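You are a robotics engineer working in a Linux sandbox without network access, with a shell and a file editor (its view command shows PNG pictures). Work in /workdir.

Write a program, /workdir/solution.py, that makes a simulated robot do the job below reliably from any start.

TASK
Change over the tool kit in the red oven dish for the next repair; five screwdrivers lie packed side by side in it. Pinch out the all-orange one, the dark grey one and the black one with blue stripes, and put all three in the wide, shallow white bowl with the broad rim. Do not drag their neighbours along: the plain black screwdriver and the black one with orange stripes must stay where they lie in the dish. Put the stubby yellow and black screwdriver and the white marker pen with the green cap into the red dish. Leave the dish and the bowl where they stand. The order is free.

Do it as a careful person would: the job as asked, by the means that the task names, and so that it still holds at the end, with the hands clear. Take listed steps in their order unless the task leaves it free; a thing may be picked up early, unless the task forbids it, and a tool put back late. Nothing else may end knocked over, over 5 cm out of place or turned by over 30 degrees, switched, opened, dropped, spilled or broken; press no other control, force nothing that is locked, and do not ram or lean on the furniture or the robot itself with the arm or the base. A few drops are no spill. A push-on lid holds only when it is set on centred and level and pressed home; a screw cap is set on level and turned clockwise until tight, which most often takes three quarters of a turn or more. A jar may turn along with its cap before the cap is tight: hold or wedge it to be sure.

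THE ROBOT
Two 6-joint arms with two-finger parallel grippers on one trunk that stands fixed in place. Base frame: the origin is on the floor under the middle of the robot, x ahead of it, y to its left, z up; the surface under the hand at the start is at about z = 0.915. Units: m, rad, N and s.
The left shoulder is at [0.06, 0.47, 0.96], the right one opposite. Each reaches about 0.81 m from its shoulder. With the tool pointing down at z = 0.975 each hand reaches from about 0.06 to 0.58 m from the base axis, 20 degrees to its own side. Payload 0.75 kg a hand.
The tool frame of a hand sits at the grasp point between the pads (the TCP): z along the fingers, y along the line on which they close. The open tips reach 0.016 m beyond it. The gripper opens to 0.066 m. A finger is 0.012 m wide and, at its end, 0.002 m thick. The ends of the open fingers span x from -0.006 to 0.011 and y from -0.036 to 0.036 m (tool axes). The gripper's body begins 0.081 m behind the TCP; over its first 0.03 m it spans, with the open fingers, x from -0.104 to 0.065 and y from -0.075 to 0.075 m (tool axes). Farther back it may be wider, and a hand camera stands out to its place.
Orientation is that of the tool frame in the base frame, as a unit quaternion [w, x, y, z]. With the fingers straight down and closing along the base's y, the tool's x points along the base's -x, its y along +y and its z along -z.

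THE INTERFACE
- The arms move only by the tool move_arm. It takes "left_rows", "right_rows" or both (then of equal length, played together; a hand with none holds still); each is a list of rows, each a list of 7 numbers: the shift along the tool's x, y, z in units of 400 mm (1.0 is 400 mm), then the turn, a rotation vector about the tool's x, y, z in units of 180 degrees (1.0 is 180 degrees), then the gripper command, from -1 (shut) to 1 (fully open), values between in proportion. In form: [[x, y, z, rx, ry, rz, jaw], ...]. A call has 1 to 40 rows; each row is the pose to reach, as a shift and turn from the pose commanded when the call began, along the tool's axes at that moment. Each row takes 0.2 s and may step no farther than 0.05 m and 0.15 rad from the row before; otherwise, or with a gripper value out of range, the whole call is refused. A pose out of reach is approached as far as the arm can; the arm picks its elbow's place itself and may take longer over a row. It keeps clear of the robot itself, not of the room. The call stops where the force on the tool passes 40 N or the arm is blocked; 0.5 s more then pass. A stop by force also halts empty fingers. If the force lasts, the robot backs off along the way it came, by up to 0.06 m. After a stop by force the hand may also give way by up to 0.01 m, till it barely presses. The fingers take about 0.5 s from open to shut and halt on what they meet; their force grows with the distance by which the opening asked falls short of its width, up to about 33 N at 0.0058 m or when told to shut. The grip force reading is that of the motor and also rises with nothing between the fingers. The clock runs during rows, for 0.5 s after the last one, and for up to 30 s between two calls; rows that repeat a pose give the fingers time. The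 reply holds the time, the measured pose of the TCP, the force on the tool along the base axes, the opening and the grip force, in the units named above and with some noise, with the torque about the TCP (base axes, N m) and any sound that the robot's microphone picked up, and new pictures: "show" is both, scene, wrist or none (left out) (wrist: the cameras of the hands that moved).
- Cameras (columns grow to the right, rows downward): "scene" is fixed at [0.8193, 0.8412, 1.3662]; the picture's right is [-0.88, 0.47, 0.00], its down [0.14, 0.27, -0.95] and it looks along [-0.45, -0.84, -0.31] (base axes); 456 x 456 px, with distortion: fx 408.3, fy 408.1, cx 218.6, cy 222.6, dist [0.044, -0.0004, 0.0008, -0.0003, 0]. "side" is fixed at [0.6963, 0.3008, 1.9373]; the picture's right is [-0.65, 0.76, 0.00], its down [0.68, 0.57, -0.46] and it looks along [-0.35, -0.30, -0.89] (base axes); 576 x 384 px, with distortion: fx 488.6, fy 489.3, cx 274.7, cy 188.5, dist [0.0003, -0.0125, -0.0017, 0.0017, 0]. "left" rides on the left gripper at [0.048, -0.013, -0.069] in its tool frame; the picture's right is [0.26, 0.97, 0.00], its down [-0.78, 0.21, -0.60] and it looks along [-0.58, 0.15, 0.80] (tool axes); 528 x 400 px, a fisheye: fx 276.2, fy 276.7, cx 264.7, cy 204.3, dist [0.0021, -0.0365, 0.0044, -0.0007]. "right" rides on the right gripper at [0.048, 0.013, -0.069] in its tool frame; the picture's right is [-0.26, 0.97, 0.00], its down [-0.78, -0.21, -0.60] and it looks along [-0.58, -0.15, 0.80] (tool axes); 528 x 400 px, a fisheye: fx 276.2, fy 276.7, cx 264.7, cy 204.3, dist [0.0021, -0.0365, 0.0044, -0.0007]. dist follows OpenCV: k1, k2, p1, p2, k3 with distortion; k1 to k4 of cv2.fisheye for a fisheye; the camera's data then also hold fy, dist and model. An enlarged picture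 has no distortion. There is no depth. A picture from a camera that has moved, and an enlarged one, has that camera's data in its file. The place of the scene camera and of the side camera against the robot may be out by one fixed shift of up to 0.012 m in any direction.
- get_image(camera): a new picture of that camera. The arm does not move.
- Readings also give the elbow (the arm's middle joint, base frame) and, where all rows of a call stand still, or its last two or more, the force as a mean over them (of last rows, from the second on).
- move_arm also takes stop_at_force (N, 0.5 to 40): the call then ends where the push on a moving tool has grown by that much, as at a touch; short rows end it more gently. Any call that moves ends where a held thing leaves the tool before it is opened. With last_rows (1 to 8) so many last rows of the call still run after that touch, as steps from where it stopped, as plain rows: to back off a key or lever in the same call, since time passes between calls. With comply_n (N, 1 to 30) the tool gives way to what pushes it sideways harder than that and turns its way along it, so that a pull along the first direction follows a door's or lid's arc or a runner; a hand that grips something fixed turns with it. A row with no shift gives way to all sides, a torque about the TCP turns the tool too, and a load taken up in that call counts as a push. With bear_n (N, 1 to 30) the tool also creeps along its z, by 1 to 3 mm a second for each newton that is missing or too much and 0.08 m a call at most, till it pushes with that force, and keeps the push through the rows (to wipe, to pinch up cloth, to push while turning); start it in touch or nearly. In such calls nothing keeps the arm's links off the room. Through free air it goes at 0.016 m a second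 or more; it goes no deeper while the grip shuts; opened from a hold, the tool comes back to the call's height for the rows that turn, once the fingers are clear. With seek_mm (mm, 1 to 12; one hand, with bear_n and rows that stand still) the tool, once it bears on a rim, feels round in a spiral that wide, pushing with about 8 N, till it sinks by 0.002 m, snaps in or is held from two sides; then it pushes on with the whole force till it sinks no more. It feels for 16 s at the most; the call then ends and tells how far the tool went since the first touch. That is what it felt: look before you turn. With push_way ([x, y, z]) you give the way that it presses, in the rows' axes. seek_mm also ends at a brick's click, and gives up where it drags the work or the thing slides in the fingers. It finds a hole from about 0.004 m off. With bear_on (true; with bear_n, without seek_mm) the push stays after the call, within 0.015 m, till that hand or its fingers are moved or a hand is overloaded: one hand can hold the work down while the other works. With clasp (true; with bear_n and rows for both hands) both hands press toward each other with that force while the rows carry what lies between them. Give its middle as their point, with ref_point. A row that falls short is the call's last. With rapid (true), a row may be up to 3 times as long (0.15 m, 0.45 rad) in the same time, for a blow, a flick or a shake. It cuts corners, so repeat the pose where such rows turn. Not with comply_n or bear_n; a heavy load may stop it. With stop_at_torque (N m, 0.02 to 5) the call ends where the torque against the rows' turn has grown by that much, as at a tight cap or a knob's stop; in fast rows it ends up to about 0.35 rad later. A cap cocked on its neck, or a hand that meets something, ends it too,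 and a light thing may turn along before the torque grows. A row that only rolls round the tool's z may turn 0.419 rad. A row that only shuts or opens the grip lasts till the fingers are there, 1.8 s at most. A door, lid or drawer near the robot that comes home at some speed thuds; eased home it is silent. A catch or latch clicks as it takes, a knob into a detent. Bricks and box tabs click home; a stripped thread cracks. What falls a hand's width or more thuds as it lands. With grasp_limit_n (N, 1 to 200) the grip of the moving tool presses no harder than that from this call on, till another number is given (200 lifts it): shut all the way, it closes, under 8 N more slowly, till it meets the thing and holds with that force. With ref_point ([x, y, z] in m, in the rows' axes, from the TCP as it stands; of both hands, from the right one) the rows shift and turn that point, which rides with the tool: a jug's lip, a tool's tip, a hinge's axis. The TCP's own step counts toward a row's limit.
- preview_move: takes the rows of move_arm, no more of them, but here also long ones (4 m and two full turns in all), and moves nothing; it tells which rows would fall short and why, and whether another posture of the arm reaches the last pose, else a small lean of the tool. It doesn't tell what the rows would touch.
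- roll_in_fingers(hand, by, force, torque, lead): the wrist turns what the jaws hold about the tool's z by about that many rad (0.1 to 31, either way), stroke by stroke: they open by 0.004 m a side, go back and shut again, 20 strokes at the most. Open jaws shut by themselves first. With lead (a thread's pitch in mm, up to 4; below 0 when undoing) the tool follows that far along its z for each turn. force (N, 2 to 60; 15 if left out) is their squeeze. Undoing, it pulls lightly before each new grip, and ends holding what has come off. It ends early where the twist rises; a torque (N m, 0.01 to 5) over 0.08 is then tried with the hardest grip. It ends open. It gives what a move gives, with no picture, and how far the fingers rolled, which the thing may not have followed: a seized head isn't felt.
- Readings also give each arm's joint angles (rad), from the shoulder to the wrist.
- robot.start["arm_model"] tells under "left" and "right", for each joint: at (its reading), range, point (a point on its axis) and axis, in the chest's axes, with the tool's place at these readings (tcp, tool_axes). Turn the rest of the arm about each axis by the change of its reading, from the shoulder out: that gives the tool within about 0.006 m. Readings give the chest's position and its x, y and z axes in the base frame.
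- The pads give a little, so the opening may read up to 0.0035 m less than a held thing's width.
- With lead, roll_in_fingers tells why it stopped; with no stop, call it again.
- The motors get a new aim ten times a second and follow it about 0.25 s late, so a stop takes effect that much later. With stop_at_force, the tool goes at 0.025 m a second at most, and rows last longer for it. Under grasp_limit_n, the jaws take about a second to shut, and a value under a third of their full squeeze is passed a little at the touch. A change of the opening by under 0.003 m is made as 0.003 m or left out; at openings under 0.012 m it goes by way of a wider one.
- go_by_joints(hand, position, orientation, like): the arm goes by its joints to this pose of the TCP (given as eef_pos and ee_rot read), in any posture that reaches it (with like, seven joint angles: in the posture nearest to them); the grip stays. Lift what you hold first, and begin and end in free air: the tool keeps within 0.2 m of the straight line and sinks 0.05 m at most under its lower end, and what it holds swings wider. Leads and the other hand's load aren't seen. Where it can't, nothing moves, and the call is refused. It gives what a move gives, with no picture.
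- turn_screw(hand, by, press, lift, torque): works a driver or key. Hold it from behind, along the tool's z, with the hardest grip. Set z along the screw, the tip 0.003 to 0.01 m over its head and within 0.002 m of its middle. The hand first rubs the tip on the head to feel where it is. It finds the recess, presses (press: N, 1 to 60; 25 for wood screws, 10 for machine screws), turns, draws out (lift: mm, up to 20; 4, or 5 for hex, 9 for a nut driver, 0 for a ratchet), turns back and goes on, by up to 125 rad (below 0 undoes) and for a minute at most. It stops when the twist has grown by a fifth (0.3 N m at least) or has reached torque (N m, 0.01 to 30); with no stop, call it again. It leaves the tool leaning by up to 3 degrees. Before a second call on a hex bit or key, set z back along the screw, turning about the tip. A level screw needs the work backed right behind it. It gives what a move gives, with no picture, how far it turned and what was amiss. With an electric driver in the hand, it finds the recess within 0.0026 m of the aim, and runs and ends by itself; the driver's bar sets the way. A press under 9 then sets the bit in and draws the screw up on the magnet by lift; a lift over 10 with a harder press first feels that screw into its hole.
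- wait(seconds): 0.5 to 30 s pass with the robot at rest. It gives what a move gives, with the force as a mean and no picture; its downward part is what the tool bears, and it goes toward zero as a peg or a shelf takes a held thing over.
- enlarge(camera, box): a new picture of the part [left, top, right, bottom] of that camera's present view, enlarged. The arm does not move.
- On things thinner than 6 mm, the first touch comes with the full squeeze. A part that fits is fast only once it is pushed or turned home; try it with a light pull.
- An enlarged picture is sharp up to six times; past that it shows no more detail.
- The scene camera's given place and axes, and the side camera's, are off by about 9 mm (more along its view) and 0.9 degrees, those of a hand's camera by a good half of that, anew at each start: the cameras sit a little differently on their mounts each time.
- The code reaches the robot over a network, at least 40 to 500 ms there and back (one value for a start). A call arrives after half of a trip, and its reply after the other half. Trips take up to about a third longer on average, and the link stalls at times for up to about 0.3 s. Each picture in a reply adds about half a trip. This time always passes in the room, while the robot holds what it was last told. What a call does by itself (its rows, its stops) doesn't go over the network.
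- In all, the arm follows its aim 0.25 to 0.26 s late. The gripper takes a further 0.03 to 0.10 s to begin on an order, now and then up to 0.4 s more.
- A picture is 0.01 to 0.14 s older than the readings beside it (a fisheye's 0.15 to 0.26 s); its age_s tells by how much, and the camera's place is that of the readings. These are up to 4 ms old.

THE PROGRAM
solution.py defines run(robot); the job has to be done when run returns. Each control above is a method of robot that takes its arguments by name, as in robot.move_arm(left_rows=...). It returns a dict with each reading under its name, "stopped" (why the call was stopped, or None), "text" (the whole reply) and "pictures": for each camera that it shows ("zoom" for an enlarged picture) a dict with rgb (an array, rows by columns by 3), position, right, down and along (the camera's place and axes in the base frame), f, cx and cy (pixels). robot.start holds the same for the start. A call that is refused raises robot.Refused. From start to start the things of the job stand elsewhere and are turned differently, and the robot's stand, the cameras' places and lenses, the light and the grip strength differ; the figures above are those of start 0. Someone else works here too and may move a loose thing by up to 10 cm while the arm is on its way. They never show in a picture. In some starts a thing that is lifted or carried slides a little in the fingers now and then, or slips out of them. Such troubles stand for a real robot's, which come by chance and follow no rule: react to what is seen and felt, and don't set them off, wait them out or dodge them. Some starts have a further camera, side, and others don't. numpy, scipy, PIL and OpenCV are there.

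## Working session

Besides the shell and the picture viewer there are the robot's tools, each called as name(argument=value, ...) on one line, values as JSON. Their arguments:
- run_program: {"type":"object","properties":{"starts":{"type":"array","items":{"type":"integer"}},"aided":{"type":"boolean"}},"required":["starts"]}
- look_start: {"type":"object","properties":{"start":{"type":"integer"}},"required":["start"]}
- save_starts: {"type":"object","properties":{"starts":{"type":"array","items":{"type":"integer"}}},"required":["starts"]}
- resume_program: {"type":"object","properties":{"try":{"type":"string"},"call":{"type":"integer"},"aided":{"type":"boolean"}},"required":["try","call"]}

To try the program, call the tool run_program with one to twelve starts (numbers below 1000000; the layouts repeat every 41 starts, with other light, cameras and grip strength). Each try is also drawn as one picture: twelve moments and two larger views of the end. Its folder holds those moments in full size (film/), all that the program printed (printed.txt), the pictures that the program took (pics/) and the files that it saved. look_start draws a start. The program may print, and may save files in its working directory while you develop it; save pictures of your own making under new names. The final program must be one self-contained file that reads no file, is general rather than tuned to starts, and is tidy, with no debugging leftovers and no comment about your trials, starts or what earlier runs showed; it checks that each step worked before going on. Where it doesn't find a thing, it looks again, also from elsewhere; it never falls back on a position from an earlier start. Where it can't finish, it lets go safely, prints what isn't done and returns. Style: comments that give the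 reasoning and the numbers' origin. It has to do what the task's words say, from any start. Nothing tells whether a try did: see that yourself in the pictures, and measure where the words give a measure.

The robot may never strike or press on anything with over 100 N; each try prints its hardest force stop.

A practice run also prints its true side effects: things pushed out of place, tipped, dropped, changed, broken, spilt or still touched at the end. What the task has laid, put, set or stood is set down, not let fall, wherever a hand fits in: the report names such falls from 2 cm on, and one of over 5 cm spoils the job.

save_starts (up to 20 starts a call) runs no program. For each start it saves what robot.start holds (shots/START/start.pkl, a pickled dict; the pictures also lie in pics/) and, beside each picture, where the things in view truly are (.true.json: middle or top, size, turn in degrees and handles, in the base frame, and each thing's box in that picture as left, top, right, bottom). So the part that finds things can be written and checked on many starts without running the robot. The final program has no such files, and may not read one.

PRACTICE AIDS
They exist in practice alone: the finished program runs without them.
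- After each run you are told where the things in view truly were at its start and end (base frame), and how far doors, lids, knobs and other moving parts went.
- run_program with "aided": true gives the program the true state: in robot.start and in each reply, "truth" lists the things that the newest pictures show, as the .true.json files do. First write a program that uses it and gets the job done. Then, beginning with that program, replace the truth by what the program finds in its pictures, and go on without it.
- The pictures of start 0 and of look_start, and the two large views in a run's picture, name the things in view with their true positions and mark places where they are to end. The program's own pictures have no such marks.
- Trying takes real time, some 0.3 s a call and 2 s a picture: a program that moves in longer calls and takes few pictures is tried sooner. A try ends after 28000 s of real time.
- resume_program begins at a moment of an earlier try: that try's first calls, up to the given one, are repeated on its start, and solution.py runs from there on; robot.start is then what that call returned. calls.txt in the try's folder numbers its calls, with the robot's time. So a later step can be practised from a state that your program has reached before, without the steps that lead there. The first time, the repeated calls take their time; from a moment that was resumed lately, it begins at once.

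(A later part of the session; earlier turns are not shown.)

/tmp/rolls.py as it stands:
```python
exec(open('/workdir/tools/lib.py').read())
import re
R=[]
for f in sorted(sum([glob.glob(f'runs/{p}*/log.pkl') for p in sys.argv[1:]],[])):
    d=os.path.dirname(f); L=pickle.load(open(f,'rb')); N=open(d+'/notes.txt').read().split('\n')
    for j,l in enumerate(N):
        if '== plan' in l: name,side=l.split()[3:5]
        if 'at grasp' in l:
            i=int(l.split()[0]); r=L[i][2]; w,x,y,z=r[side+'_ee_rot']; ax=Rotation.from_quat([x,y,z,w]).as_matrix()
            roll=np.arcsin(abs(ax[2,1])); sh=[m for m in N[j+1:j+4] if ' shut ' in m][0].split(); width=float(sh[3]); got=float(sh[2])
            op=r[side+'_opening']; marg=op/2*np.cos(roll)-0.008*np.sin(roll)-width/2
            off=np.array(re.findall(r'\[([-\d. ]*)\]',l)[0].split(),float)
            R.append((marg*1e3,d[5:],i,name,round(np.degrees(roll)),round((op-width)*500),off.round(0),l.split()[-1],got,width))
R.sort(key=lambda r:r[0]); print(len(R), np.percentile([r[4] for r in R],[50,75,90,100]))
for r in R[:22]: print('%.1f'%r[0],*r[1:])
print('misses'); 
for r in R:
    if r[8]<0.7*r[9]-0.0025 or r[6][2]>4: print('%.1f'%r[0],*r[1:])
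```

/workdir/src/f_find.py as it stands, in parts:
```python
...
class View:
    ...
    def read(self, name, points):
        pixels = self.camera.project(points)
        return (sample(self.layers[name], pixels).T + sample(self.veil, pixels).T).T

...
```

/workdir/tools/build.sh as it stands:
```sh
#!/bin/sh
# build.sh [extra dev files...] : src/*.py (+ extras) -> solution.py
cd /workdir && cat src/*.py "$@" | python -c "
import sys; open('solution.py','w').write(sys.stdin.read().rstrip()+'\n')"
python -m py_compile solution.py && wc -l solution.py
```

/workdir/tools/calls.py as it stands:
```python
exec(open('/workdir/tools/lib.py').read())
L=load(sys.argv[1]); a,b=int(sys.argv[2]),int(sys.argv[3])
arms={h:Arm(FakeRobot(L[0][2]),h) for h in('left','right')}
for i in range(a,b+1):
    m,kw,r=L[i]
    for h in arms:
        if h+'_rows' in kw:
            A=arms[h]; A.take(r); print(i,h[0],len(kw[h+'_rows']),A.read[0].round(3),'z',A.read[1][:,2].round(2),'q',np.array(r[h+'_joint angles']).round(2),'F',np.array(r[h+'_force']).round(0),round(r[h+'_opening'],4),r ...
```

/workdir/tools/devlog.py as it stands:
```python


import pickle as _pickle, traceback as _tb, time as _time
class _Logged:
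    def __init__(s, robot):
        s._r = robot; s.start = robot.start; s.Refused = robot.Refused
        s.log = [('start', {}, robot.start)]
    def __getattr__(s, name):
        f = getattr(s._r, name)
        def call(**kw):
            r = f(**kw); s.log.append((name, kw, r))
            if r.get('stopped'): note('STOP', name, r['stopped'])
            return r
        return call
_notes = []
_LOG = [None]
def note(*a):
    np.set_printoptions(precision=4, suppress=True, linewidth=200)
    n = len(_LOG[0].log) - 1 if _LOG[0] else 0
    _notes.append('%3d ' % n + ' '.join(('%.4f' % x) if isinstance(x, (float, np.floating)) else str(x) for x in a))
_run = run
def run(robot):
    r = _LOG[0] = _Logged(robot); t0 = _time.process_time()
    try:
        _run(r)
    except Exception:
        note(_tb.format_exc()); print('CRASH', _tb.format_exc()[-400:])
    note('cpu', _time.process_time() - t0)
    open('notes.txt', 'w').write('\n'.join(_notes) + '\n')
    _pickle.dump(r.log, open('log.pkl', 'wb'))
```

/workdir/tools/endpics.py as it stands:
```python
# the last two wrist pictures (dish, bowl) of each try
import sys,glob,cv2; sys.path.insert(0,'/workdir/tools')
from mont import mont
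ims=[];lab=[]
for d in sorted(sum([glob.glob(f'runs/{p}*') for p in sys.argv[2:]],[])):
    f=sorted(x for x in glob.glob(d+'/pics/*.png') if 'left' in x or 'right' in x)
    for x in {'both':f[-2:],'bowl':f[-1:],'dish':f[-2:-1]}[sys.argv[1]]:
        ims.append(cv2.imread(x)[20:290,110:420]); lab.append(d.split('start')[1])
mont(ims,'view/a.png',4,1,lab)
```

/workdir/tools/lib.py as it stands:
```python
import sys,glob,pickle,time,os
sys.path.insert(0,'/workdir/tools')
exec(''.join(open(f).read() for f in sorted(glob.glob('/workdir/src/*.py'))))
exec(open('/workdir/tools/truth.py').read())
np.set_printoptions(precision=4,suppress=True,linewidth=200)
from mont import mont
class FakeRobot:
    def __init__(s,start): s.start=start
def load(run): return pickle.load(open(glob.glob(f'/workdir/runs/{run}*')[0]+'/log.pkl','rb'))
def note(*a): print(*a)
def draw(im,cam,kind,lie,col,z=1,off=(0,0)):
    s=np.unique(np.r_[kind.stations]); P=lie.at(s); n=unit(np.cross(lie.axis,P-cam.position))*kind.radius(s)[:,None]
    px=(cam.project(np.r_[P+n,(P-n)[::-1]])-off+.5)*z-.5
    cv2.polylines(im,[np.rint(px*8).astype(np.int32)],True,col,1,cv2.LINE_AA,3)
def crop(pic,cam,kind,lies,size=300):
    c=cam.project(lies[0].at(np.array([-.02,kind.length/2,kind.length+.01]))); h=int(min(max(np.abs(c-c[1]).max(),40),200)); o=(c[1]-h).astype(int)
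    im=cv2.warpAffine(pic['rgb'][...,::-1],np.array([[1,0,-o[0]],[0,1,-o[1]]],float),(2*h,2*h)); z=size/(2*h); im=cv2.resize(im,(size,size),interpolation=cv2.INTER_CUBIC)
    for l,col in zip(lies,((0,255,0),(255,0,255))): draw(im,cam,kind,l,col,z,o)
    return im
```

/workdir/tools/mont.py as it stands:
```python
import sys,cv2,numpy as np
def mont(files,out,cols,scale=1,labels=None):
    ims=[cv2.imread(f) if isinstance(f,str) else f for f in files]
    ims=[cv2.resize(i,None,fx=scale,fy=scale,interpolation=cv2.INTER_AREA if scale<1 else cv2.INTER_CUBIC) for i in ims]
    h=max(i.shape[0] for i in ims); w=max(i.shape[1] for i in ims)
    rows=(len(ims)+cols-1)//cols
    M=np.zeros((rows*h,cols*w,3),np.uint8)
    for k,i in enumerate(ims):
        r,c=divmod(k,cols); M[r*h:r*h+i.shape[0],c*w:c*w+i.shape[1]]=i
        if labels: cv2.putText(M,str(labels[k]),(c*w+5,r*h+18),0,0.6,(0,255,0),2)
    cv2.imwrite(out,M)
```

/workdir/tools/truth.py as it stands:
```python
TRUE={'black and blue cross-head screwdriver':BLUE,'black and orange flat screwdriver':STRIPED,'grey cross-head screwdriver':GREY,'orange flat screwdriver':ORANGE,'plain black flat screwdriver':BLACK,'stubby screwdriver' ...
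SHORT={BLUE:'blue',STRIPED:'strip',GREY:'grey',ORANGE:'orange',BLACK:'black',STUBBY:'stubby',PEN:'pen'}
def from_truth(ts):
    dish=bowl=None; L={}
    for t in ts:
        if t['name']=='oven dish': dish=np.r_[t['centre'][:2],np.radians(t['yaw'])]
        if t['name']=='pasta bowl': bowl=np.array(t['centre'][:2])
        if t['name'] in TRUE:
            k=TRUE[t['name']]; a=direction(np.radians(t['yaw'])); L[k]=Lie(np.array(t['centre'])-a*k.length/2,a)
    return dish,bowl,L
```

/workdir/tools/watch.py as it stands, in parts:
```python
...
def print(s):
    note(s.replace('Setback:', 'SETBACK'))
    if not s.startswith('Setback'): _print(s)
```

```bash
cd /workdir && cat > /tmp/stub.py <<'E'
exec(open('/workdir/tools/lib.py').read())
import re
for f in sorted(sum([glob.glob(f'runs/{p}*/log.pkl') for p in sys.argv[1:]],[])):
    d=os.path.dirname(f); L=pickle.load(open(f,'rb')); N=open(d+'/notes.txt').read().split('\n')
    for j,l in enumerate(N):
        if '== plan' in l: name,side=l.split()[3:5]
        if 'at grasp' in l and name=='stubby':
            sh=[m for m in N[j+1:j+4] if ' shut ' in m][0].split(); i=int(sh[0]); r=L[i][2]
            w,x,y,z=r[side+'_ee_rot']; ax=Rotation.from_quat([x,y,z,w]).as_matrix()
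            off=np.array(re.findall(r'\[([-\d. ]*)\]',l)[0].split(),float)
            slip=any('slipped' in m for m in N[j+1:j+6])
            print(d[5:],i,side[0],'roll %2.0f pitch %2.0f'%tuple(np.degrees(np.arcsin(np.abs(ax[2,[1,0]])))),'dz %4.1f'%off[2],'F %3.0f'%L[int(l.split()[0])][2][side+'_force'][2],'g %.0f'%r[side+'_grip_force'],[round(L[k][2][side+'_opening']*1e3,1) for k in range(i,i+5)],'SLIP' if slip else '')
E
python /tmp/stub.py 016 017 019 020 021
```

```text
016_start108 113 r roll 20 pitch 32 dz  1.7 F   4 g 21 [30.4, 30.4, 30.0, 30.0, 30.0] 
016_start112 84 r roll  2 pitch 14 dz  0.7 F   2 g 23 [27.0, 27.0, 0.0, 65.5, 65.5] SLIP
016_start112 97 r roll  4 pitch 17 dz  0.7 F  -2 g 23 [30.8, 30.8, 29.8, 29.6, 29.6] 
016_start26 86 r roll 21 pitch 36 dz  4.6 F  15 g 26 [30.8, 30.8, 0.0, 0.0, 66.1] SLIP
016_start26 101 r roll 32 pitch 14 dz  4.8 F  -2 g 26 [4.2, 4.2, 4.2, 4.2, 4.2] 
016_start30 88 r roll  3 pitch 18 dz  2.0 F   6 g 33 [26.9, 26.9, 26.9, 26.9, 26.9] 
016_start37 81 r roll 34 pitch 22 dz  7.4 F  17 g 33 [3.0, 2.6, 2.6, 2.6, 2.6] 
016_start4 79 r roll  3 pitch 44 dz  0.1 F   0 g 33 [26.7, 26.7, 26.7, 26.7, 26.7] 
017_start47 74 r roll  3 pitch  9 dz  1.5 F   7 g 33 [26.8, 26.8, 26.8, 26.8, 26.8] 
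017_start49 105 r roll 14 pitch 14 dz  0.2 F   7 g 32 [29.0, 29.0, 29.0, 29.0, 29.0] 
017_start51 76 r roll 11 pitch 13 dz -0.8 F   5 g 33 [27.9, 27.9, 27.9, 27.9, 27.9] 
017_start53 76 r roll  2 pitch  7 dz  1.1 F   5 g 33 [26.7, 26.7, 26.7, 26.7, 26.7] 
017_start54 79 r roll 25 pitch 12 dz  0.0 F  -1 g 24 [30.8, 30.8, 30.8, 30.8, 30.8] 
017_start56 78 r roll  1 pitch 41 dz -2.0 F   2 g 33 [26.6, 26.6, 26.6, 26.6, 26.6] 
017_start57 76 r roll 11 pitch 36 dz -0.9 F  -3 g 30 [27.8, 27.8, 27.8, 27.8, 27.8] 
017_start58 82 r roll  0 pitch 34 dz -1.2 F  -2 g 33 [27.0, 27.0, 27.0, 27.0, 27.0] 
019_start206 81 r roll  4 pitch  7 dz  1.9 F   5 g 23 [27.0, 27.0, 27.0, 27.0, 27.0] 
019_start210 80 r roll  4 pitch  3 dz  1.7 F   7 g 29 [26.9, 26.9, 26.9, 26.9, 26.9] 
019_start212 83 r roll  1 pitch 27 dz -0.6 F   6 g 21 [27.0, 27.0, 27.0, 27.0, 27.0] 
019_start214 78 r roll  9 pitch 22 dz  1.7 F   6 g 33 [27.3, 27.3, 27.3, 27.3, 27.3] 
019_start216 76 r roll  3 pitch 16 dz  0.9 F  -2 g 33 [26.9, 26.9, 26.9, 26.9, 26.9] 
019_start219 78 r roll  7 pitch 41 dz -2.0 F   5 g 33 [27.3, 27.3, 27.3, 27.3, 27.3] 
019_start224 77 r roll  4 pitch 34 dz  1.7 F   6 g 21 [27.0, 27.0, 27.0, 27.0, 27.0] 
019_start225 75 r roll  3 pitch 21 dz  1.7 F   7 g 34 [26.8, 26.8, 0.0, 66.0, 66.0] SLIP
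019_start225 87 r roll  8 pitch 15 dz -0.5 F   4 g 33 [30.4, 30.4, 30.4, 30.4, 30.4] 
019_start226 76 r roll  2 pitch  0 dz -2.4 F  -6 g 26 [27.0, 27.0, 27.0, 27.0, 27.0] 
019_start227 74 r roll  2 pitch 36 dz -0.1 F   6 g 33 [26.9, 26.9, 26.9, 26.9, 26.9] 
019_start228 77 r roll 21 pitch 40 dz  0.9 F   7 g 23 [30.3, 30.3, 30.3, 30.3, 30.3] 
020_start223 100 r roll 20 pitch 15 dz  0.0 F   1 g 32 [30.2, 30.2, 30.2, 30.2, 30.2] 
020_start224 91 r roll  4 pitch 29 dz  1.7 F   6 g 21 [27.0, 28.5, 0.0, 0.0, 0.0] SLIP
020_start224 106 r roll  4 pitch 23 dz -2.4 F   6 g 21 [30.7, 30.7, 30.7, 30.7, 30.7] 
020_start228 76 r roll  3 pitch 22 dz  0.9 F   7 g 23 [27.0, 27.0, 27.0, 27.0, 27.0] 
020_start229 89 r roll  1 pitch 18 dz -2.1 F  -5 g 33 [27.1, 27.1, 27.1, 27.1, 27.1] 
020_start230 80 r roll  0 pitch  8 dz -1.0 F  -8 g 32 [26.9, 26.9, 26.9, 26.9, 26.9] 
020_start232 83 r roll 11 pitch  0 dz -2.8 F   6 g 34 [28.1, 27.7, 27.7, 27.7, 27.7] 
020_start233 97 r roll  3 pitch 45 dz  0.8 F   6 g 30 [27.0, 27.0, 27.0, 26.8, 26.8] 
020_start234 77 r roll 13 pitch 13 dz -0.1 F   5 g 28 [27.7, 27.7, 27.7, 27.7, 27.7] 
021_start229 77 r roll  0 pitch 21 dz -0.1 F   3 g 33 [27.1, 27.1, 27.1, 27.1, 27.1] 
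021_start231 108 r roll 25 pitch  2 dz -0.6 F  -5 g 33 [4.2, 4.2, 4.2, 4.2, 4.2] 
021_start233 85 r roll  2 pitch 42 dz -1.8 F   0 g 30 [26.8, 26.8, 26.8, 26.8, 26.8] 
021_start236 83 r roll 36 pitch  4 dz -0.6 F   5 g 30 [4.2, 4.2, 4.2, 4.2, 4.2] 
021_start237 81 r roll  7 pitch 41 dz  1.1 F   7 g 32 [26.7, 26.7, 26.7, 26.7, 26.7] 
021_start238 78 r roll  3 pitch 31 dz  2.0 F   5 g 33 [26.8, 26.8, 26.8, 26.8, 26.8] 
021_start239 86 r roll  4 pitch  8 dz  1.3 F   7 g 28 [27.0, 27.0, 27.0, 27.0, 27.0] 
021_start240 82 r roll 22 pitch  4 dz -1.2 F   5 g 29 [4.3, 4.3, 4.3, 4.2, 4.2] 
021_start241 91 r roll  1 pitch  1 dz -2.6 F  -4 g 33 [26.7, 26.7, 26.7, 26.7, 26.7] 
021_start243 86 r roll  2 pitch 41 dz  1.2 F   7 g 26 [26.9, 26.9, 26.9, 26.9, 26.9] 
021_start244 77 r roll  0 pitch  4 dz  2.0 F  -4 g 31 [26.8, 26.8, 26.8, 26.8, 26.8] 
021_start245 97 r roll  2 pitch 13 dz -0.0 F   0 g 33 [26.8, 26.8, 26.8, 26.8, 26.8] 
```

```bash
cd /workdir && tools/build.sh tools/truth.py tools/watch.py tools/devlog.py
```

```text
1875 solution.py
```

run_program(starts=[225,26,112,231,233,240], aided=true)

```text
start 225: the program ran to its end; ended at 264 s after 130 calls; force stops 2, the hardest at 40 N; side effects: none; picture: runs/022_start225/film.png
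truly, at the start (base frame, m): grey cross-head screwdriver middle [0.382, -0.12, 0.936], turned -90.0 degrees; pasta bowl middle [0.676, -0.12, 0.937], turned -89.0 degrees; black and blue cross-head screwdriver middle [0.45, -0.13, 0.937], turned -90.0 degrees; orange flat screwdriver middle [0.347, -0.115, 0.935], turned -90.0 degrees; stubby screwdriver middle [0.646, -0.328, 0.931], turned 60.0 degrees; oven dish middle [0.38, -0.13, 0.945], turned -90.0 degrees; marker pen middle [0.321, 0.14, 0.924], turned -78.0 degrees; plain black flat screwdriver middle [0.312, -0.12, 0.936], turned -90.0 degrees; black and orange flat screwdriver middle [0.416, -0.128, 0.935], turned -90.0 degrees; multimeter dial middle [0.579, 0.17, 0.95], turned to -60.0 degrees (shut -60.0, open 60.0); red probe middle [0.589, 0.095, 0.921], turned -180.0 degrees; multimeter middle [0.6, 0.17, 0.93], turned -90.0 degrees; black probe middle [0.589, 0.245, 0.921], turned 180.0 degrees; centre left drawer middle [0.437, 0.132, 0.752], slid to 0.0 (shut 0.0, open 0.42); centre right drawer middle [0.437, -0.291, 0.752], slid to 0.0 (shut 0.0, open 0.42)
truly, at the end (base frame, m): grey cross-head screwdriver middle [0.637, -0.132, 0.951], turned 175.0 degrees; pasta bowl middle [0.675, -0.12, 0.937], turned -89.0 degrees; black and blue cross-head screwdriver middle [0.625, -0.1, 0.954], turned 175.0 degrees; orange flat screwdriver middle [0.645, -0.159, 0.954], turned 178.0 degrees; stubby screwdriver middle [0.351, -0.194, 0.935], turned -76.0 degrees; oven dish middle [0.38, -0.13, 0.945], turned -90.0 degrees; marker pen middle [0.361, -0.071, 0.93], turned -75.0 degrees; long cross-head screwdriver middle [0.528, 0.513, 0.928], turned -87.0 degrees; probe thermometer middle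 [0.575, 0.505, 0.923], turned -90.0 degrees; plain black flat screwdriver middle [0.304, -0.12, 0.934], turned -90.0 degrees; black and orange flat screwdriver middle [0.409, -0.128, 0.933], turned -90.0 degrees; black probe middle [0.589, 0.245, 0.921], turned 180.0 degrees
truly, parts that move: multimeter dial turns from -60 (shut) to 60 (open) degrees: -60 at the start, -60 to -60 on the way, -60 at the end; centre left drawer slides from 0 (shut) to 420 (open) mm: 0 at the start, 0 to 0 on the way, 0 at the end; centre right drawer slides from 0 (shut) to 420 (open) mm: 0 at the start, 0 to 0 on the way, 0 at the end

start 26: the program ran to its end; ended at 283 s after 122 calls; force stops 0; side effects: none; picture: runs/022_start26/film.png
truly, at the start (base frame, m): grey cross-head screwdriver middle [0.382, 0.08, 0.936], turned -90.0 degrees; pasta bowl middle [0.685, 0.071, 0.937], turned 4.0 degrees; black and blue cross-head screwdriver middle [0.45, 0.07, 0.937], turned -90.0 degrees; orange flat screwdriver middle [0.347, 0.085, 0.935], turned -90.0 degrees; stubby screwdriver middle [0.615, -0.138, 0.931], turned 144.0 degrees; oven dish middle [0.38, 0.07, 0.945], turned -90.0 degrees; marker pen middle [0.393, 0.405, 0.924], turned 165.0 degrees; plain black flat screwdriver middle [0.312, 0.08, 0.936], turned -90.0 degrees; black and orange flat screwdriver middle [0.416, 0.072, 0.935], turned -90.0 degrees; multimeter dial middle [0.579, 0.37, 0.95], turned to -60.0 degrees (shut -60.0, open 60.0); red probe middle [0.589, 0.295, 0.921], turned -180.0 degrees; beach towel middle [0.393, -0.698, 0.878], its own corners [[0.208, -0.113, 0.871], [0.209, -1.04, 0.552], [0.548, -1.206, 0.836], [0.865, -0.353, 0.918]], 70% lying open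; multimeter middle [0.6, 0.37, 0.93], turned -90.0 degrees; black probe middle [0.589, 0.445, 0.921], turned 180.0 degrees
truly, at the end (base frame, m): grey cross-head screwdriver middle [0.641, 0.094, 0.952], turned -180.0 degrees; pasta bowl middle [0.684, 0.071, 0.937], turned 4.0 degrees; black and blue cross-head screwdriver middle [0.618, 0.064, 0.956], turned 178.0 degrees; orange flat screwdriver middle [0.647, 0.119, 0.958], turned 180.0 degrees; stubby screwdriver middle [0.341, 0.006, 0.935], turned -76.0 degrees; oven dish middle [0.38, 0.07, 0.945], turned -90.0 degrees; marker pen middle [0.354, 0.122, 0.93], turned 105.0 degrees; multimeter dial middle [0.579, 0.37, 0.95], turned to -60.0 degrees (shut -60.0, open 60.0); plain black flat screwdriver middle [0.301, 0.08, 0.934], turned -90.0 degrees; multimeter middle [0.6, 0.37, 0.93], turned -90.0 degrees; black probe middle [0.589, 0.445, 0.921], turned 180.0 degrees; black and orange flat screwdriver middle [0.409, 0.073, 0.933], turned -90.0 degrees; red probe middle [0.589, 0.295, 0.921], turned -180.0 degrees; beach towel middle [0.393, -0.698, 0.878], its own corners [[0.208, -0.113, 0.871], [0.209, -1.04, 0.552], [0.548, -1.206, 0.836], [0.865, -0.353, 0.918]], 70% lying open
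truly, parts that move: multimeter dial turns from -60 (shut) to 60 (open) degrees: -60 at the start, -60 to -60 on the way, -60 at the end

start 112: the program ran to its end; ended at 310 s after 153 calls; force stops 0; side effects: none; picture: runs/022_start112/film.png
truly, at the start (base frame, m): grey cross-head screwdriver middle [0.382, 0.08, 0.936], turned -90.0 degrees; pasta bowl middle [0.653, 0.051, 0.937], turned 93.0 degrees; black and blue cross-head screwdriver middle [0.45, 0.07, 0.937], turned -90.0 degrees; orange flat screwdriver middle [0.347, 0.085, 0.935], turned -90.0 degrees; stubby screwdriver middle [0.576, -0.163, 0.931], turned -8.0 degrees; oven dish middle [0.38, 0.07, 0.945], turned -90.0 degrees; marker pen middle [0.288, 0.35, 0.924], turned 41.0 degrees; plain black flat screwdriver middle [0.312, 0.08, 0.936], turned -90.0 degrees; black and orange flat screwdriver middle [0.416, 0.072, 0.935], turned -90.0 degrees; multimeter dial middle [0.579, 0.37, 0.95], turned to -60.0 degrees (shut -60.0, open 60.0); red probe middle [0.589, 0.295, 0.921], turned -180.0 degrees; multimeter middle [0.6, 0.37, 0.93], turned -90.0 degrees
truly, at the end (base frame, m): grey cross-head screwdriver middle [0.61, 0.09, 0.953], turned 110.0 degrees; pasta bowl middle [0.654, 0.056, 0.937], turned 99.0 degrees; black and blue cross-head screwdriver middle [0.637, 0.107, 0.954], turned 110.0 degrees; orange flat screwdriver middle [0.671, 0.104, 0.95], turned 109.0 degrees; stubby screwdriver middle [0.341, 0.034, 0.935], turned 91.0 degrees; oven dish middle [0.38, 0.07, 0.945], turned -90.0 degrees; marker pen middle [0.367, 0.12, 0.93], turned 106.0 degrees; multimeter dial middle [0.579, 0.37, 0.95], turned to -60.0 degrees (shut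 -60.0, open 60.0); plain black flat screwdriver middle [0.303, 0.08, 0.934], turned -90.0 degrees; multimeter middle [0.6, 0.37, 0.93], turned -90.0 degrees; black probe middle [0.589, 0.445, 0.921], turned 180.0 degrees; black and orange flat screwdriver middle [0.409, 0.073, 0.933], turned -90.0 degrees; beach towel middle [0.393, -0.698, 0.878], its own corners [[0.208, -0.113, 0.871], [0.209, -1.04, 0.552], [0.547, -1.206, 0.836], [0.865, -0.353, 0.918]], 70% lying open; red probe middle [0.589, 0.295, 0.921], turned -180.0 degrees
truly, parts that move: multimeter dial turns from -60 (shut) to 60 (open) degrees: -60 at the start, -60 to -60 on the way, -60 at the end; centre left drawer slides from 0 (shut) to 420 (open) mm: 0 at the start, 0 to 0 on the way, 0 at the end

start 231: the program ran to its end; ended at 262 s after 136 calls; force stops 0; side effects: none; picture: runs/022_start231/film.png
truly, at the start (base frame, m): grey cross-head screwdriver middle [0.382, 0.08, 0.936], turned -90.0 degrees; pasta bowl middle [0.685, 0.071, 0.937], turned 4.0 degrees; black and blue cross-head screwdriver middle [0.45, 0.07, 0.937], turned -90.0 degrees; orange flat screwdriver middle [0.347, 0.085, 0.935], turned -90.0 degrees; stubby screwdriver middle [0.615, -0.138, 0.931], turned 144.0 degrees; oven dish middle [0.38, 0.07, 0.945], turned -90.0 degrees; marker pen middle [0.393, 0.405, 0.924], turned 165.0 degrees; plain black flat screwdriver middle [0.312, 0.08, 0.936], turned -90.0 degrees; black and orange flat screwdriver middle [0.416, 0.072, 0.935], turned -90.0 degrees; beach towel middle [0.393, -0.698, 0.878], its own corners [[0.208, -0.113, 0.871], [0.209, -1.04, 0.552], [0.548, -1.206, 0.836], [0.865, -0.353, 0.918]], 70% lying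 open; multimeter dial middle [0.579, 0.37, 0.95], turned to -60.0 degrees (shut -60.0, open 60.0); red probe middle [0.589, 0.295, 0.921], turned -180.0 degrees; multimeter middle [0.6, 0.37, 0.93], turned -90.0 degrees
truly, at the end (base frame, m): grey cross-head screwdriver middle [0.64, 0.086, 0.952], turned 179.0 degrees; pasta bowl middle [0.684, 0.07, 0.937], turned 2.0 degrees; black and blue cross-head screwdriver middle [0.62, 0.055, 0.956], turned 180.0 degrees; orange flat screwdriver middle [0.661, 0.11, 0.954], turned 176.0 degrees; stubby screwdriver middle [0.351, 0.009, 0.935], turned -90.0 degrees; oven dish middle [0.38, 0.07, 0.945], turned -90.0 degrees; marker pen middle [0.367, 0.126, 0.93], turned 104.0 degrees; multimeter dial middle [0.579, 0.37, 0.95], turned to -60.0 degrees (shut -60.0, open 60.0); plain black flat screwdriver middle [0.304, 0.08, 0.934], turned -90.0 degrees; multimeter middle [0.6, 0.37, 0.93], turned -90.0 degrees; black probe middle [0.589, 0.445, 0.921], turned 180.0 degrees; black and orange flat screwdriver middle [0.409, 0.073, 0.933], turned -90.0 degrees; beach towel middle [0.393, -0.698, 0.878], its own corners [[0.208, -0.113, 0.871], [0.209, -1.04, 0.552], [0.548, -1.206, 0.836], [0.865, -0.353, 0.918]], 70% lying open; red probe middle [0.589, 0.295, 0.921], turned -180.0 degrees
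truly, parts that move: multimeter dial turns from -60 (shut) to 60 (open) degrees: -60 at the start, -60 to -60 on the way, -60 at the end

start 233: the program ran to its end; ended at 265 s after 128 calls; force stops 0; side effects: none; picture: runs/022_start233/film.png
truly, at the start (base frame, m): grey cross-head screwdriver middle [0.382, -0.12, 0.936], turned -90.0 degrees; pasta bowl middle [0.677, -0.149, 0.937], turned 91.0 degrees; black and blue cross-head screwdriver middle [0.45, -0.13, 0.937], turned -90.0 degrees; orange flat screwdriver middle [0.347, -0.115, 0.935], turned -90.0 degrees; stubby screwdriver middle [0.642, -0.336, 0.931], turned -99.0 degrees; oven dish middle [0.38, -0.13, 0.945], turned -90.0 degrees; marker pen middle [0.287, 0.122, 0.924], turned -139.0 degrees; plain black flat screwdriver middle [0.312, -0.12, 0.936], turned -90.0 degrees; black and orange flat screwdriver middle [0.416, -0.128, 0.935], turned -90.0 degrees; long cross-head screwdriver middle [0.528, 0.513, 0.928], turned -87.0 degrees; probe thermometer middle [0.575, 0.505, 0.923], turned -90.0 degrees; black probe middle [0.589, 0.245, 0.921], turned 180.0 degrees; teaspoon middle [0.56, 0.72, 0.922], turned -2.0 degrees; centre right drawer middle [0.437, -0.291, 0.752], slid to 0.0 (shut 0.0, open 0.42)
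truly, at the end (base frame, m): grey cross-head screwdriver middle [0.647, -0.109, 0.953], turned 151.0 degrees; pasta bowl middle [0.677, -0.149, 0.937], turned 91.0 degrees; black and blue cross-head screwdriver middle [0.626, -0.13, 0.954], turned 151.0 degrees; orange flat screwdriver middle [0.631, -0.165, 0.952], turned 151.0 degrees; stubby screwdriver middle [0.346, -0.189, 0.935], turned 93.0 degrees; oven dish middle [0.38, -0.13, 0.945], turned -90.0 degrees; marker pen middle [0.367, -0.077, 0.93], turned -90.0 degrees; long cross-head screwdriver middle [0.528, 0.513, 0.928], turned -87.0 degrees; probe thermometer middle [0.575, 0.505, 0.923], turned -90.0 degrees; plain black flat screwdriver middle [0.305, -0.12, 0.934], turned -90.0 degrees; black and orange flat screwdriver middle [0.407, -0.127, 0.933], turned -90.0 degrees; black probe middle [0.589, 0.245, 0.921], turned 180.0 degrees; teaspoon middle [0.56, 0.72, 0.922], turned -2.0 degrees
truly, parts that move: centre right drawer slides from 0 (shut) to 420 (open) mm: 0 at the start, 0 to 0 on the way, 0 at the end; multimeter dial turns from -60 (shut) to 60 (open) degrees: -60 at the start, -60 to -60 on the way, -60 at the end

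start 240: the program ran to its end; ended at 305 s after 133 calls; force stops 0; side effects: none; picture: runs/022_start240/film.png
truly, at the start (base frame, m): grey cross-head screwdriver middle [0.382, -0.02, 0.936], turned -90.0 degrees; pasta bowl middle [0.646, -0.032, 0.937], turned 92.0 degrees; black and blue cross-head screwdriver middle [0.45, -0.03, 0.937], turned -90.0 degrees; orange flat screwdriver middle [0.347, -0.015, 0.935], turned -90.0 degrees; stubby screwdriver middle [0.646, -0.242, 0.931], turned -71.0 degrees; oven dish middle [0.38, -0.03, 0.945], turned -90.0 degrees; marker pen middle [0.327, 0.256, 0.924], turned 140.0 degrees; plain black flat screwdriver middle [0.312, -0.02, 0.936], turned -90.0 degrees; black and orange flat screwdriver middle [0.416, -0.028, 0.935], turned -90.0 degrees; multimeter dial middle [0.579, 0.27, 0.95], turned to -60.0 degrees (shut -60.0, open 60.0); red probe middle [0.589, 0.195, 0.921], turned -180.0 degrees; multimeter middle [0.6, 0.27, 0.93], turned -90.0 degrees
truly, at the end (base frame, m): grey cross-head screwdriver middle [0.608, -0.061, 0.952], turned -169.0 degrees; pasta bowl middle [0.646, -0.032, 0.937], turned 92.0 degrees; black and blue cross-head screwdriver middle [0.589, -0.033, 0.955], turned -170.0 degrees; orange flat screwdriver middle [0.623, -0.086, 0.956], turned -166.0 degrees; stubby screwdriver middle [0.358, -0.091, 0.935], turned -75.0 degrees; oven dish middle [0.38, -0.03, 0.945], turned -90.0 degrees; marker pen middle [0.366, 0.022, 0.93], turned 105.0 degrees; multimeter dial middle [0.579, 0.27, 0.95], turned to -60.0 degrees (shut -60.0, open 60.0); black probe middle [0.589, 0.345, 0.921], turned 180.0 degrees; multimeter middle [0.6, 0.27, 0.93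], turned -90.0 degrees
truly, parts that move: multimeter dial turns from -60 (shut) to 60 (open) degrees: -60 at the start, -60 to -60 on the way, -60 at the end; centre right drawer slides from 0 (shut) to 420 (open) mm: 0 at the start, 0 to 0 on the way, 0 at the end; centre left drawer slides from 0 (shut) to 420 (open) mm: 0 at the start, 0 to 0 on the way, 0 at the end
```

```bash
cd /workdir && python tools/rep.py 022; python /tmp/stub.py 022; python /tmp/rolls.py 022 | head -8; python tools/endpics.py both 022
```

```text
022_start112 154 looks 31 <blue l11> 23:bowl[1 2 1 3] 24:bowl[0 3 -1 3] <grey l8> <orange l5> <stubby r2> 86:STOP move_arm stopped in row 3 (right hand): the held th 86:!stubby screwdriver slipped out. 87:STOP move_arm stopped in row 1 (right hand): the held th <stubby r2> <pen l1> 124:!marker pen is not seen where it was. <pen l1>
022_start225 131 looks 25 <blue r4> 24:STOP move_arm stopped in row 2 (right hand): the force o 25:STOP move_arm stopped in row 2 (right hand): the force o <grey r1> <orange r3> <stubby r2> <pen l2>
022_start231 137 looks 32 <blue l10> <grey l11> <orange l6> <stubby r11> <pen l1>
022_start233 129 looks 27 <blue r7> <grey r1> <orange r1> <stubby r4> <pen r2>
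022_start240 134 looks 27 <blue r6> 9:!black screwdriver with blue stripes has move <blue r7> <grey r1> <orange r3> 80:r[0 2 5] <stubby r12> <pen l1>
022_start26 123 looks 27 <blue l11> <grey l7> <orange l8> <stubby r11> <pen l1>
022_start112 85 r roll  3 pitch 26 dz -0.3 F  -1 g 23 [27.0, 0.0, 0.0, 0.0, 0.0] SLIP
022_start112 103 r roll  3 pitch 21 dz  0.4 F  -4 g 23 [31.0, 31.0, 31.0, 30.8, 30.8] 
022_start225 88 r roll  4 pitch 24 dz  1.4 F   0 g 33 [26.8, 26.8, 26.8, 26.8, 26.8] 
022_start231 95 r roll 26 pitch 11 dz -1.0 F  -1 g 33 [4.2, 4.2, 4.2, 4.2, 4.2] 
022_start233 83 r roll  3 pitch 42 dz  1.7 F   6 g 30 [26.8, 26.8, 26.8, 26.8, 26.8] 
022_start240 94 r roll 22 pitch  3 dz  1.1 F  -1 g 30 [4.3, 4.3, 4.3, 4.3, 4.3] 
022_start26 81 r roll 26 pitch  6 dz -0.4 F   1 g 26 [4.2, 4.2, 4.2, 4.2, 4.2] 
31 [ 3.  12.5 25.  30. ]
0.8 022_start231 27 blue 30 6 [ 2. -0.  1.] 4.4000 0.0044 0.0052
2.8 022_start233 13 blue 20 6 [-1.  2. -0.] 4.5000 0.0044 0.0052
5.2 022_start231 94 stubby 25 10 [-0.  0. -1.] -1.4000 0.0042 0.0052
5.3 022_start26 80 stubby 26 10 [ 1. -2. -0.] 1.1000 0.0042 0.0052
5.4 022_start112 13 blue 25 10 [-2. -1.  0.] 1.4000 0.0046 0.0052
5.9 022_start26 13 blue 23 10 [-2. -0. -2.] 11.7000 0.0046 0.0052
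6.1 022_start240 93 stubby 22 10 [-0. -0.  1.] -0.8000 0.0043 0.0052
```

View /workdir/view/a.png

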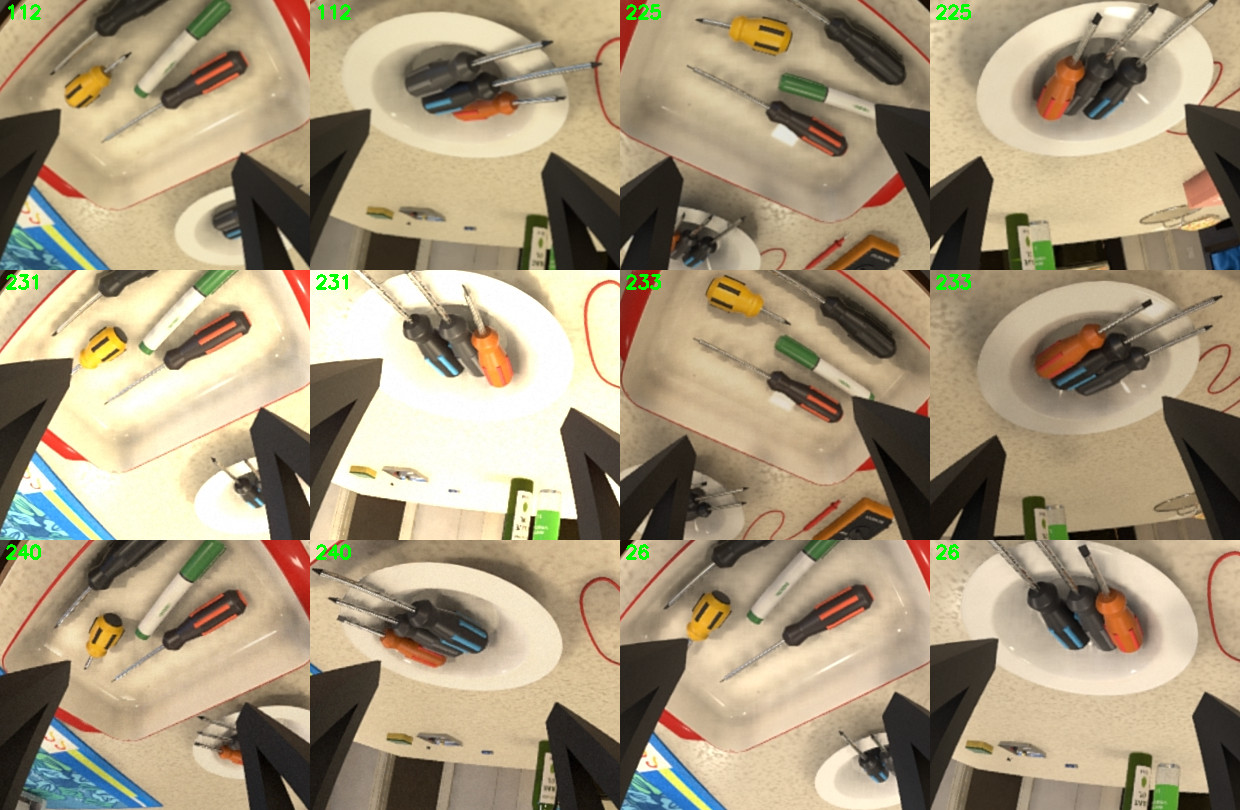

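```bash
cd /workdir && python tools/calls.py 022_start225 17 30 | cut -c1-170; awk '$1>=15 && $1<=32' runs/022_start225/notes.txt | cut -c1-180; echo; awk '$1<=16' runs/022_start240/notes.txt | cut -c1-220
```

```text
17 r 2 [ 0.563 -0.184  1.114] z [ 0.37  0.42 -0.83] q [ 0.44  0.45  0.    0.87  0.24  1.28 -2.49] F [-24. -10. -12.] 0.0023  []
18 r 1 [ 0.564 -0.185  1.115] z [ 0.37  0.42 -0.83] q [ 0.44  0.45  0.    0.86  0.24  1.28 -2.49] F [-24. -10. -13.] 0.0023  []
19 r 6 [ 0.611 -0.11   1.036] z [ 0.4   0.49 -0.78] q [ 0.51  0.72  0.    0.71  0.26  1.08 -2.5 ] F [-27. -15.  -9.] 0.0023  []
20 r 3 [ 0.608 -0.115  0.993] z [ 0.31  0.43 -0.85] q [ 0.51  0.8   0.    0.64  0.24  1.19 -2.46] F [-32. -17. -10.] 0.0023  []
21 r 4 [ 0.615 -0.109  0.964] z [ 0.31  0.43 -0.85] q [ 0.51  0.85  0.    0.64  0.24  1.14 -2.48] F [-7. -3.  4.] 0.0023  []
22 r 1 [ 0.615 -0.107  0.963] z [ 0.31  0.43 -0.85] q [ 0.51  0.86  0.    0.65  0.25  1.13 -2.48] F [8. 6. 7.] 0.0174  []
23 r 4 [ 0.606 -0.116  0.988] z [ 0.3   0.42 -0.86] q [ 0.51  0.8   0.    0.66  0.24  1.19 -2.46] F [23. 13.  0.] 0.0174  []
24 r 2 [ 0.607 -0.115  1.003] z [ 0.33  0.44 -0.84] q [ 0.51  0.78  0.    0.66  0.24  1.18 -2.47] F [-15.  -8.  -3.] 0.0174 stopped in row 2 (right hand): the force on th
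25 r 2 [ 0.615 -0.108  1.015] z [ 0.38  0.48 -0.79] q [ 0.51  0.76  0.    0.68  0.26  1.09 -2.5 ] F [9. 4. 5.] 0.0174 stopped in row 2 (right hand): the force on the tool
26 r 1 [ 0.615 -0.107  1.02 ] z [ 0.39  0.49 -0.78] q [ 0.51  0.76  0.    0.68  0.27  1.09 -2.5 ] F [20. 12.  0.] 0.0174  ['stops so far: 2, the hardest at 40 N']
27 r 1 [ 0.608 -0.114  1.039] z [ 0.38  0.48 -0.79] q [ 0.5   0.71  0.    0.7   0.26  1.12 -2.49] F [22. 12.  3.] 0.066  ['stops so far: 2, the hardest at 40 N']
28 r 20 [ 0.57  -0.171  1.072] z [ 0.51  0.31 -0.8 ] q [ 0.53  0.41  0.    1.09  0.01  1.   -0.38] F [25. 14.  7.] 0.066  ['stops so far: 2, the hardest at 40 N']
29 r 3 [ 0.564 -0.18   1.076] z [ 0.52  0.29 -0.8 ] q [ 0.53  0.37  0.    1.15 -0.02  0.99 -0.07] F [23. 12.  7.] 0.066  ['stops so far: 2, the hardest at 40 N']
30 r 1 [ 0.563 -0.18   1.075] z [ 0.52  0.29 -0.8 ] q [ 0.53  0.36  0.    1.16 -0.02  0.99 -0.07] F [23. 13.  8.] 0.066  ['stops so far: 2, the hardest at 40 N']
 18 look r z=1.115 err=[ 35  50 -63  -1  -4   0] lost=[] rims 0.00 0.24 bowl[0 0] HELD[-4 -2 -4] slope 5 tilt 45
 18 inhand 0 2.2918 [ 4.   0.  -5.7]
 18 release 12.0150 [ 0.6141 -0.1149  0.9623] [ 0.3   0.43 -0.85] [ 0.46  0.25  1.13 -2.48]
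 21 at release [0.8 1.1 2.3] F 3.6000
 24 STOP move_arm stopped in row 2 (right hand): the force on the tool passed its limit at 40 N (the readings are from after the stop); the commanded pose is now the measured one
 25 STOP move_arm stopped in row 2 (right hand): the force on the tool passed its limit at 40 N (the readings are from after the stop); the commanded pose is now the measured one
 30 look r z=1.075 err=[ 54  43 -70   1  -5  -2] lost=[] rims 0.00 0.94 bowl[ 0 -1] blue 0.42[ 1 -1  1] stubby 0.56[-1  1 -2]
 30 seek r z=1.075 err=[ 54  43 -70   1  -5  -2] lost=[] rims 0.00 0.94 bowl[ 0 -1] blue 0.51[-2 -1 -1] stubby 0.56[-1  1 -2]
 30 == plan grey right 1.4227 [-0.94  0.   -0.34] [0.108 0.    0.045] [ 0.    0.34 -0.94] [1.52 0.32 0.98 2.  ]

  0 look l z=1.162 err=[20 15  0 -4  5  4] lost=['black', 'blue', 'grey', 'strip', 'pen', 'stubby', 'orange'] rims 0.67 0.44 bowl[-1  2]
  0 seek l z=1.162 err=[20 15  0 -4  5  4] lost=['black', 'blue', 'grey', 'strip', 'stubby', 'orange'] rims 0.67 0.44 bowl[-1  2] pen 0.80[-3  0  0]
  0 look r z=1.162 err=[38 20 40 -9 10  5] lost=['black', 'blue', 'grey', 'strip', 'stubby', 'orange'] rims 0.74 0.97 bowl[-1  0]
  0 seek r z=1.162 err=[38 20 40 -9 10  5] lost=['black', 'blue', 'grey', 'strip', 'stubby', 'orange'] rims 0.74 0.97 bowl[-1  0]
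  3 look r z=1.124 err=[39  7 42 -9  8  5] lost=['black', 'blue', 'grey', 'strip', 'stubby', 'orange'] rims 0.64 0.47 bowl[-1  0]
  3 seek r z=1.124 err=[39  7 42 -9  8  5] lost=[] rims 0.64 0.47 bowl[-1  0] blue 0.59[ 0  2 -2] strip 0.58[ 0  2 -2] orange 0.43[ 0  1 -1] grey 0.41[ 1  1 -2] black 0.40[ 0  1 -2] stubby 0.79[-1  3 -2]
  3 == plan blue right 6.1516 [-0.94  0.   -0.34] [0.113 0.    0.047] [ 0.1   0.35 -0.93] [1.01 0.17 1.08 2.27]
  6 look r z=1.039 err=[43 -9 53 -2  6  5] lost=[] rims 0.42 0.14 bowl[-1 -1] blue 0.48[-6 11 -3] strip 0.58[ 0 -1 -2] orange 0.40[ 0 -2 -2] grey 0.46[ 1 -1 -2] black 0.56[ 1 -4 -2]
  6 seek r z=1.039 err=[43 -9 53 -2  6  5] lost=[] rims 0.42 0.14 bowl[-1 -1] blue 0.49[-6 11 -2] strip 0.58[ 0 -1 -2] orange 0.40[ 0 -2 -2] grey 0.46[ 1 -1 -2] black 0.56[ 1 -4 -2]
  6 again True 7.5324 [11.2  9.6  0.6]
  9 look r z=0.972 err=[32 -8 41 -2  5  5] lost=[] rims 0.00 0.00 bowl[-1 -1] blue 0.24[-3  8 -4] strip 0.33[-1 -1 -2] orange 0.28[ 3 -3 -2] grey 0.31[-1 -1 -2]
  9 SETBACK the black screwdriver with blue stripes has moved.
  9 == plan blue right 7.4157 [-0.97  0.   -0.26] [0.116 0.    0.041] [ 0.13  0.36 -0.92] [0.95 0.15 1.08 2.41]
 13 look r z=1.045 err=[ 38 -11  49  -2   5   6] lost=[] rims 0.50 0.15 bowl[-1 -1] blue 0.46[-5 11 -3] strip 0.57[ 1  0 -2] grey 0.43[ 1 -1 -2] black 0.32[ 0 -6 -2]
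 13 seek r z=1.045 err=[ 38 -11  49  -2   5   6] lost=[] rims 0.50 0.15 bowl[-1 -1] blue 0.48[ 2 -1 -2] strip 0.57[ 1  0 -2] grey 0.43[ 1 -1 -2] black 0.32[ 0 -6 -2]
 13 again True 0.3509 [-7.3 -3.8  4. ]
```

```bash
cd /workdir && python tools/cap.py 022 2>&1 | tail -3; python tools/trk.py 022_start240 6,9 blue right; cat tools/bench.py tools/bench_mk.py
```

```text
[('runs/022_start112', 153, 153), ('runs/022_start225', 130, 130), ('runs/022_start231', 136, 136), ('runs/022_start233', 128, 128), ('runs/022_start240', 133, 133), ('runs/022_start26', 122, 122)]
6 before [0.447 0.073 0.936] h -90.0 s -0.6 [0.   1.   1.   0.33] [1. 1. 1. 1.] [0.352]
6 now [0.457 0.082 0.938] h -88.9 s -2.0 [0.38 0.99 1.   0.92] [0.88 1.   1.   1.  ] [0.651]
6 true [0.448 0.077 0.937] h -89.5 s 0.0 [0.13 1.   1.   0.9 ] [1. 1. 1. 1.] [0.543]
6 true refined [0.458 0.082 0.937] h -89.5 s 0.6 [0.39 1.   1.   0.9 ] [0.88 1.   1.   1.  ] [0.65]
9 before [0.457 0.082 0.938] h -88.9 s -2.0 [0.16 1.   1.   0.23] [0.65 0.63 0.33 1.  ] [0.255]
9 now [0.457 0.086 0.937] h -88.9 s -2.0 [0.25 1.   1.   0.61] [0.62 0.59 0.21 1.  ] [0.346]
9 true [0.448 0.077 0.937] h -89.5 s 0.0 [-0.12  1.    1.    1.  ] [0.69 0.7  0.45 0.62] [0.275]
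9 true refined [0.444 0.075 0.937] h -88.3 s 0.6 [0.28 0.98 1.   1.  ] [0.69 0.74 0.52 0.62] [0.42]
# measure() from disturbed starts; error across the thing at its first grip, against the truth
exec(open('/workdir/tools/lib.py').read())
if os.environ.get('PATCH'): exec(open(os.environ['PATCH']).read())
from multiprocessing import Pool
cv2.setNumThreads(1)
INV={v:k for k,v in SHORT.items()}
B=pickle.load(open('/tmp/B.pkl','rb'))
def setup(b):
    v=View(Camera(b['pic'],*b['in_tool']),b['opening']); v.camera=v.seen_from(*b['pose'])
    S=Scene.__new__(Scene); S.state=b['state']; S.lost=set(); S.taken=[]; S.lies={INV[n]:Lie(*l) for n,l in b['T'].items()}
    return v,S
def one(j):
    b=B[j]; v,S=setup(b); out=[]; rng=np.random.default_rng(j)
    for k in (BLUE,GREY,ORANGE,STUBBY,PEN):
        if k not in S.lies: continue
        t=S.lies[k]; P=PATTERNS[k]; ves=S.vessel_at(t.at(P.middle))
        if not v.shows_well(t.at(P.middle)) or ves is BOWL or (ves is DISH)!=(k in TO_BOWL): continue
        al=S.zone(v,ves).without_things(S.rivals(k,False)); side=np.cross(UP,t.axis)
        if P.evidence(al,t.butt[None],t.axis[None])[1][:2].min()<.5: continue
        for sg in (-1,1):
            ax=direction(heading_of(t.axis)+rng.normal()*.03); st=Lie(t.at(P.middle)+sg*.005*side+rng.normal()*.003*t.axis-P.middle*ax,ax)
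            m=P.measure(al,S.support(k,ves),st); g=k.grips[0][0]; e=m.at(g)-t.at(g)
            out.append((b['run'],b['i'],SHORT[k],sg,e@side*1e3,e@t.axis*1e3,e[2]*1e3,P.judge(al,al,m,False),np.linalg.norm(v.camera.position-t.at(g)),np.degrees(wrap(heading_of(m.axis)-heading_of(t.axis))),j))
    return out
if __name__=='__main__':
    with Pool(2) as p: R=sum(p.map(one,range(len(B)),8),[])
    pickle.dump(R,open('/tmp/RB.pkl','wb'))
    for n in ('blue','grey','orange','stubby','pen'):
        for lab,f in (('near',lambda r:r[8]<.22),('far',lambda r:r[8]>=.22)):
            a=np.array([r[4:10] for r in R if r[2]==n and f(r)]); ok=a[:,3]>0
            print('%-6s %-4s'%(n,lab),len(a),'lost',(~ok).sum(),'across',np.percentile(np.abs(a[ok,0]),[50,90,99,100]).round(1),'>5:',(np.abs(a[ok,0])>5).sum(),'along',np.percentile(a[ok,1],[1,50,99]).round(1),'z',np.percentile(a[ok,2],[1,50,99]).round(1),'head',np.percentile(np.abs(a[ok,5]),[90,100]).round(1),'score',np.percentile(a[ok,3],[5,50]).round(2))
    print([(r[0][2:].replace('start',''),r[1],r[2],round(r[4])) for r in R if abs(r[4])>5.5 and r[7]>0 and r[2] in('blue','grey','orange')])
# cache of views with true poses (in the filter's frame) for the tracking benchmark -> /tmp/B.pkl
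exec(open('/workdir/tools/lib.py').read())
from multiprocessing import Pool
cv2.setNumThreads(1)
INV={v:k for k,v in SHORT.items()}
Scene.seek=lambda *a:None
def one(d):
    L=pickle.load(open(d+'/log.pkl','rb')); S=Scene(FakeRobot(L[0][2])); out=[]
    for s in pickle.load(open(d+'/snap.pkl','rb')):
        if s['i']==0: continue
        A=S.arms[s['side']=='right']; r=L[s['i']][2]; A.take(r); A.load=INV.get(s['load']); A.hold=s['load'] and Hold(*s['hold'])
        v=S.study(A,r['pictures'][A.side])
        if A.load: continue
        dt,b,Lt=from_truth(s['truth'].values()); dd=S.dish.copy(); dd[2]=dt[2]+wrap(2*(dd[2]-dt[2]))/2; R=turn((dd[2]-dt[2])*UP)
        now={TRUE[n] for n in s['now'] if n in TRUE}
        T={SHORT[k]:(np.r_[dd[:2],0]+R@(t.butt-np.r_[dt[:2],0]),R@t.axis) for k,t in Lt.items() if k in now and t.butt[2]<.94}
        pic={k:x for k,x in v.in_tool.picture.items()}
        out.append(dict(run=d[5:],i=s['i'],pic=pic,in_tool=(v.in_tool.position,v.in_tool.axes),opening=A.opening,pose=A.pose,state=S.state.copy(),T=T))
    return out
if __name__=='__main__':
    with Pool(2) as p: R=sum(p.map(one,[os.path.dirname(f) for pre in sys.argv[1:] for f in sorted(glob.glob(f'runs/{pre}*/snap.pkl'))],1),[])
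    pickle.dump(R,open('/tmp/B.pkl','wb')); print(len(R))
```

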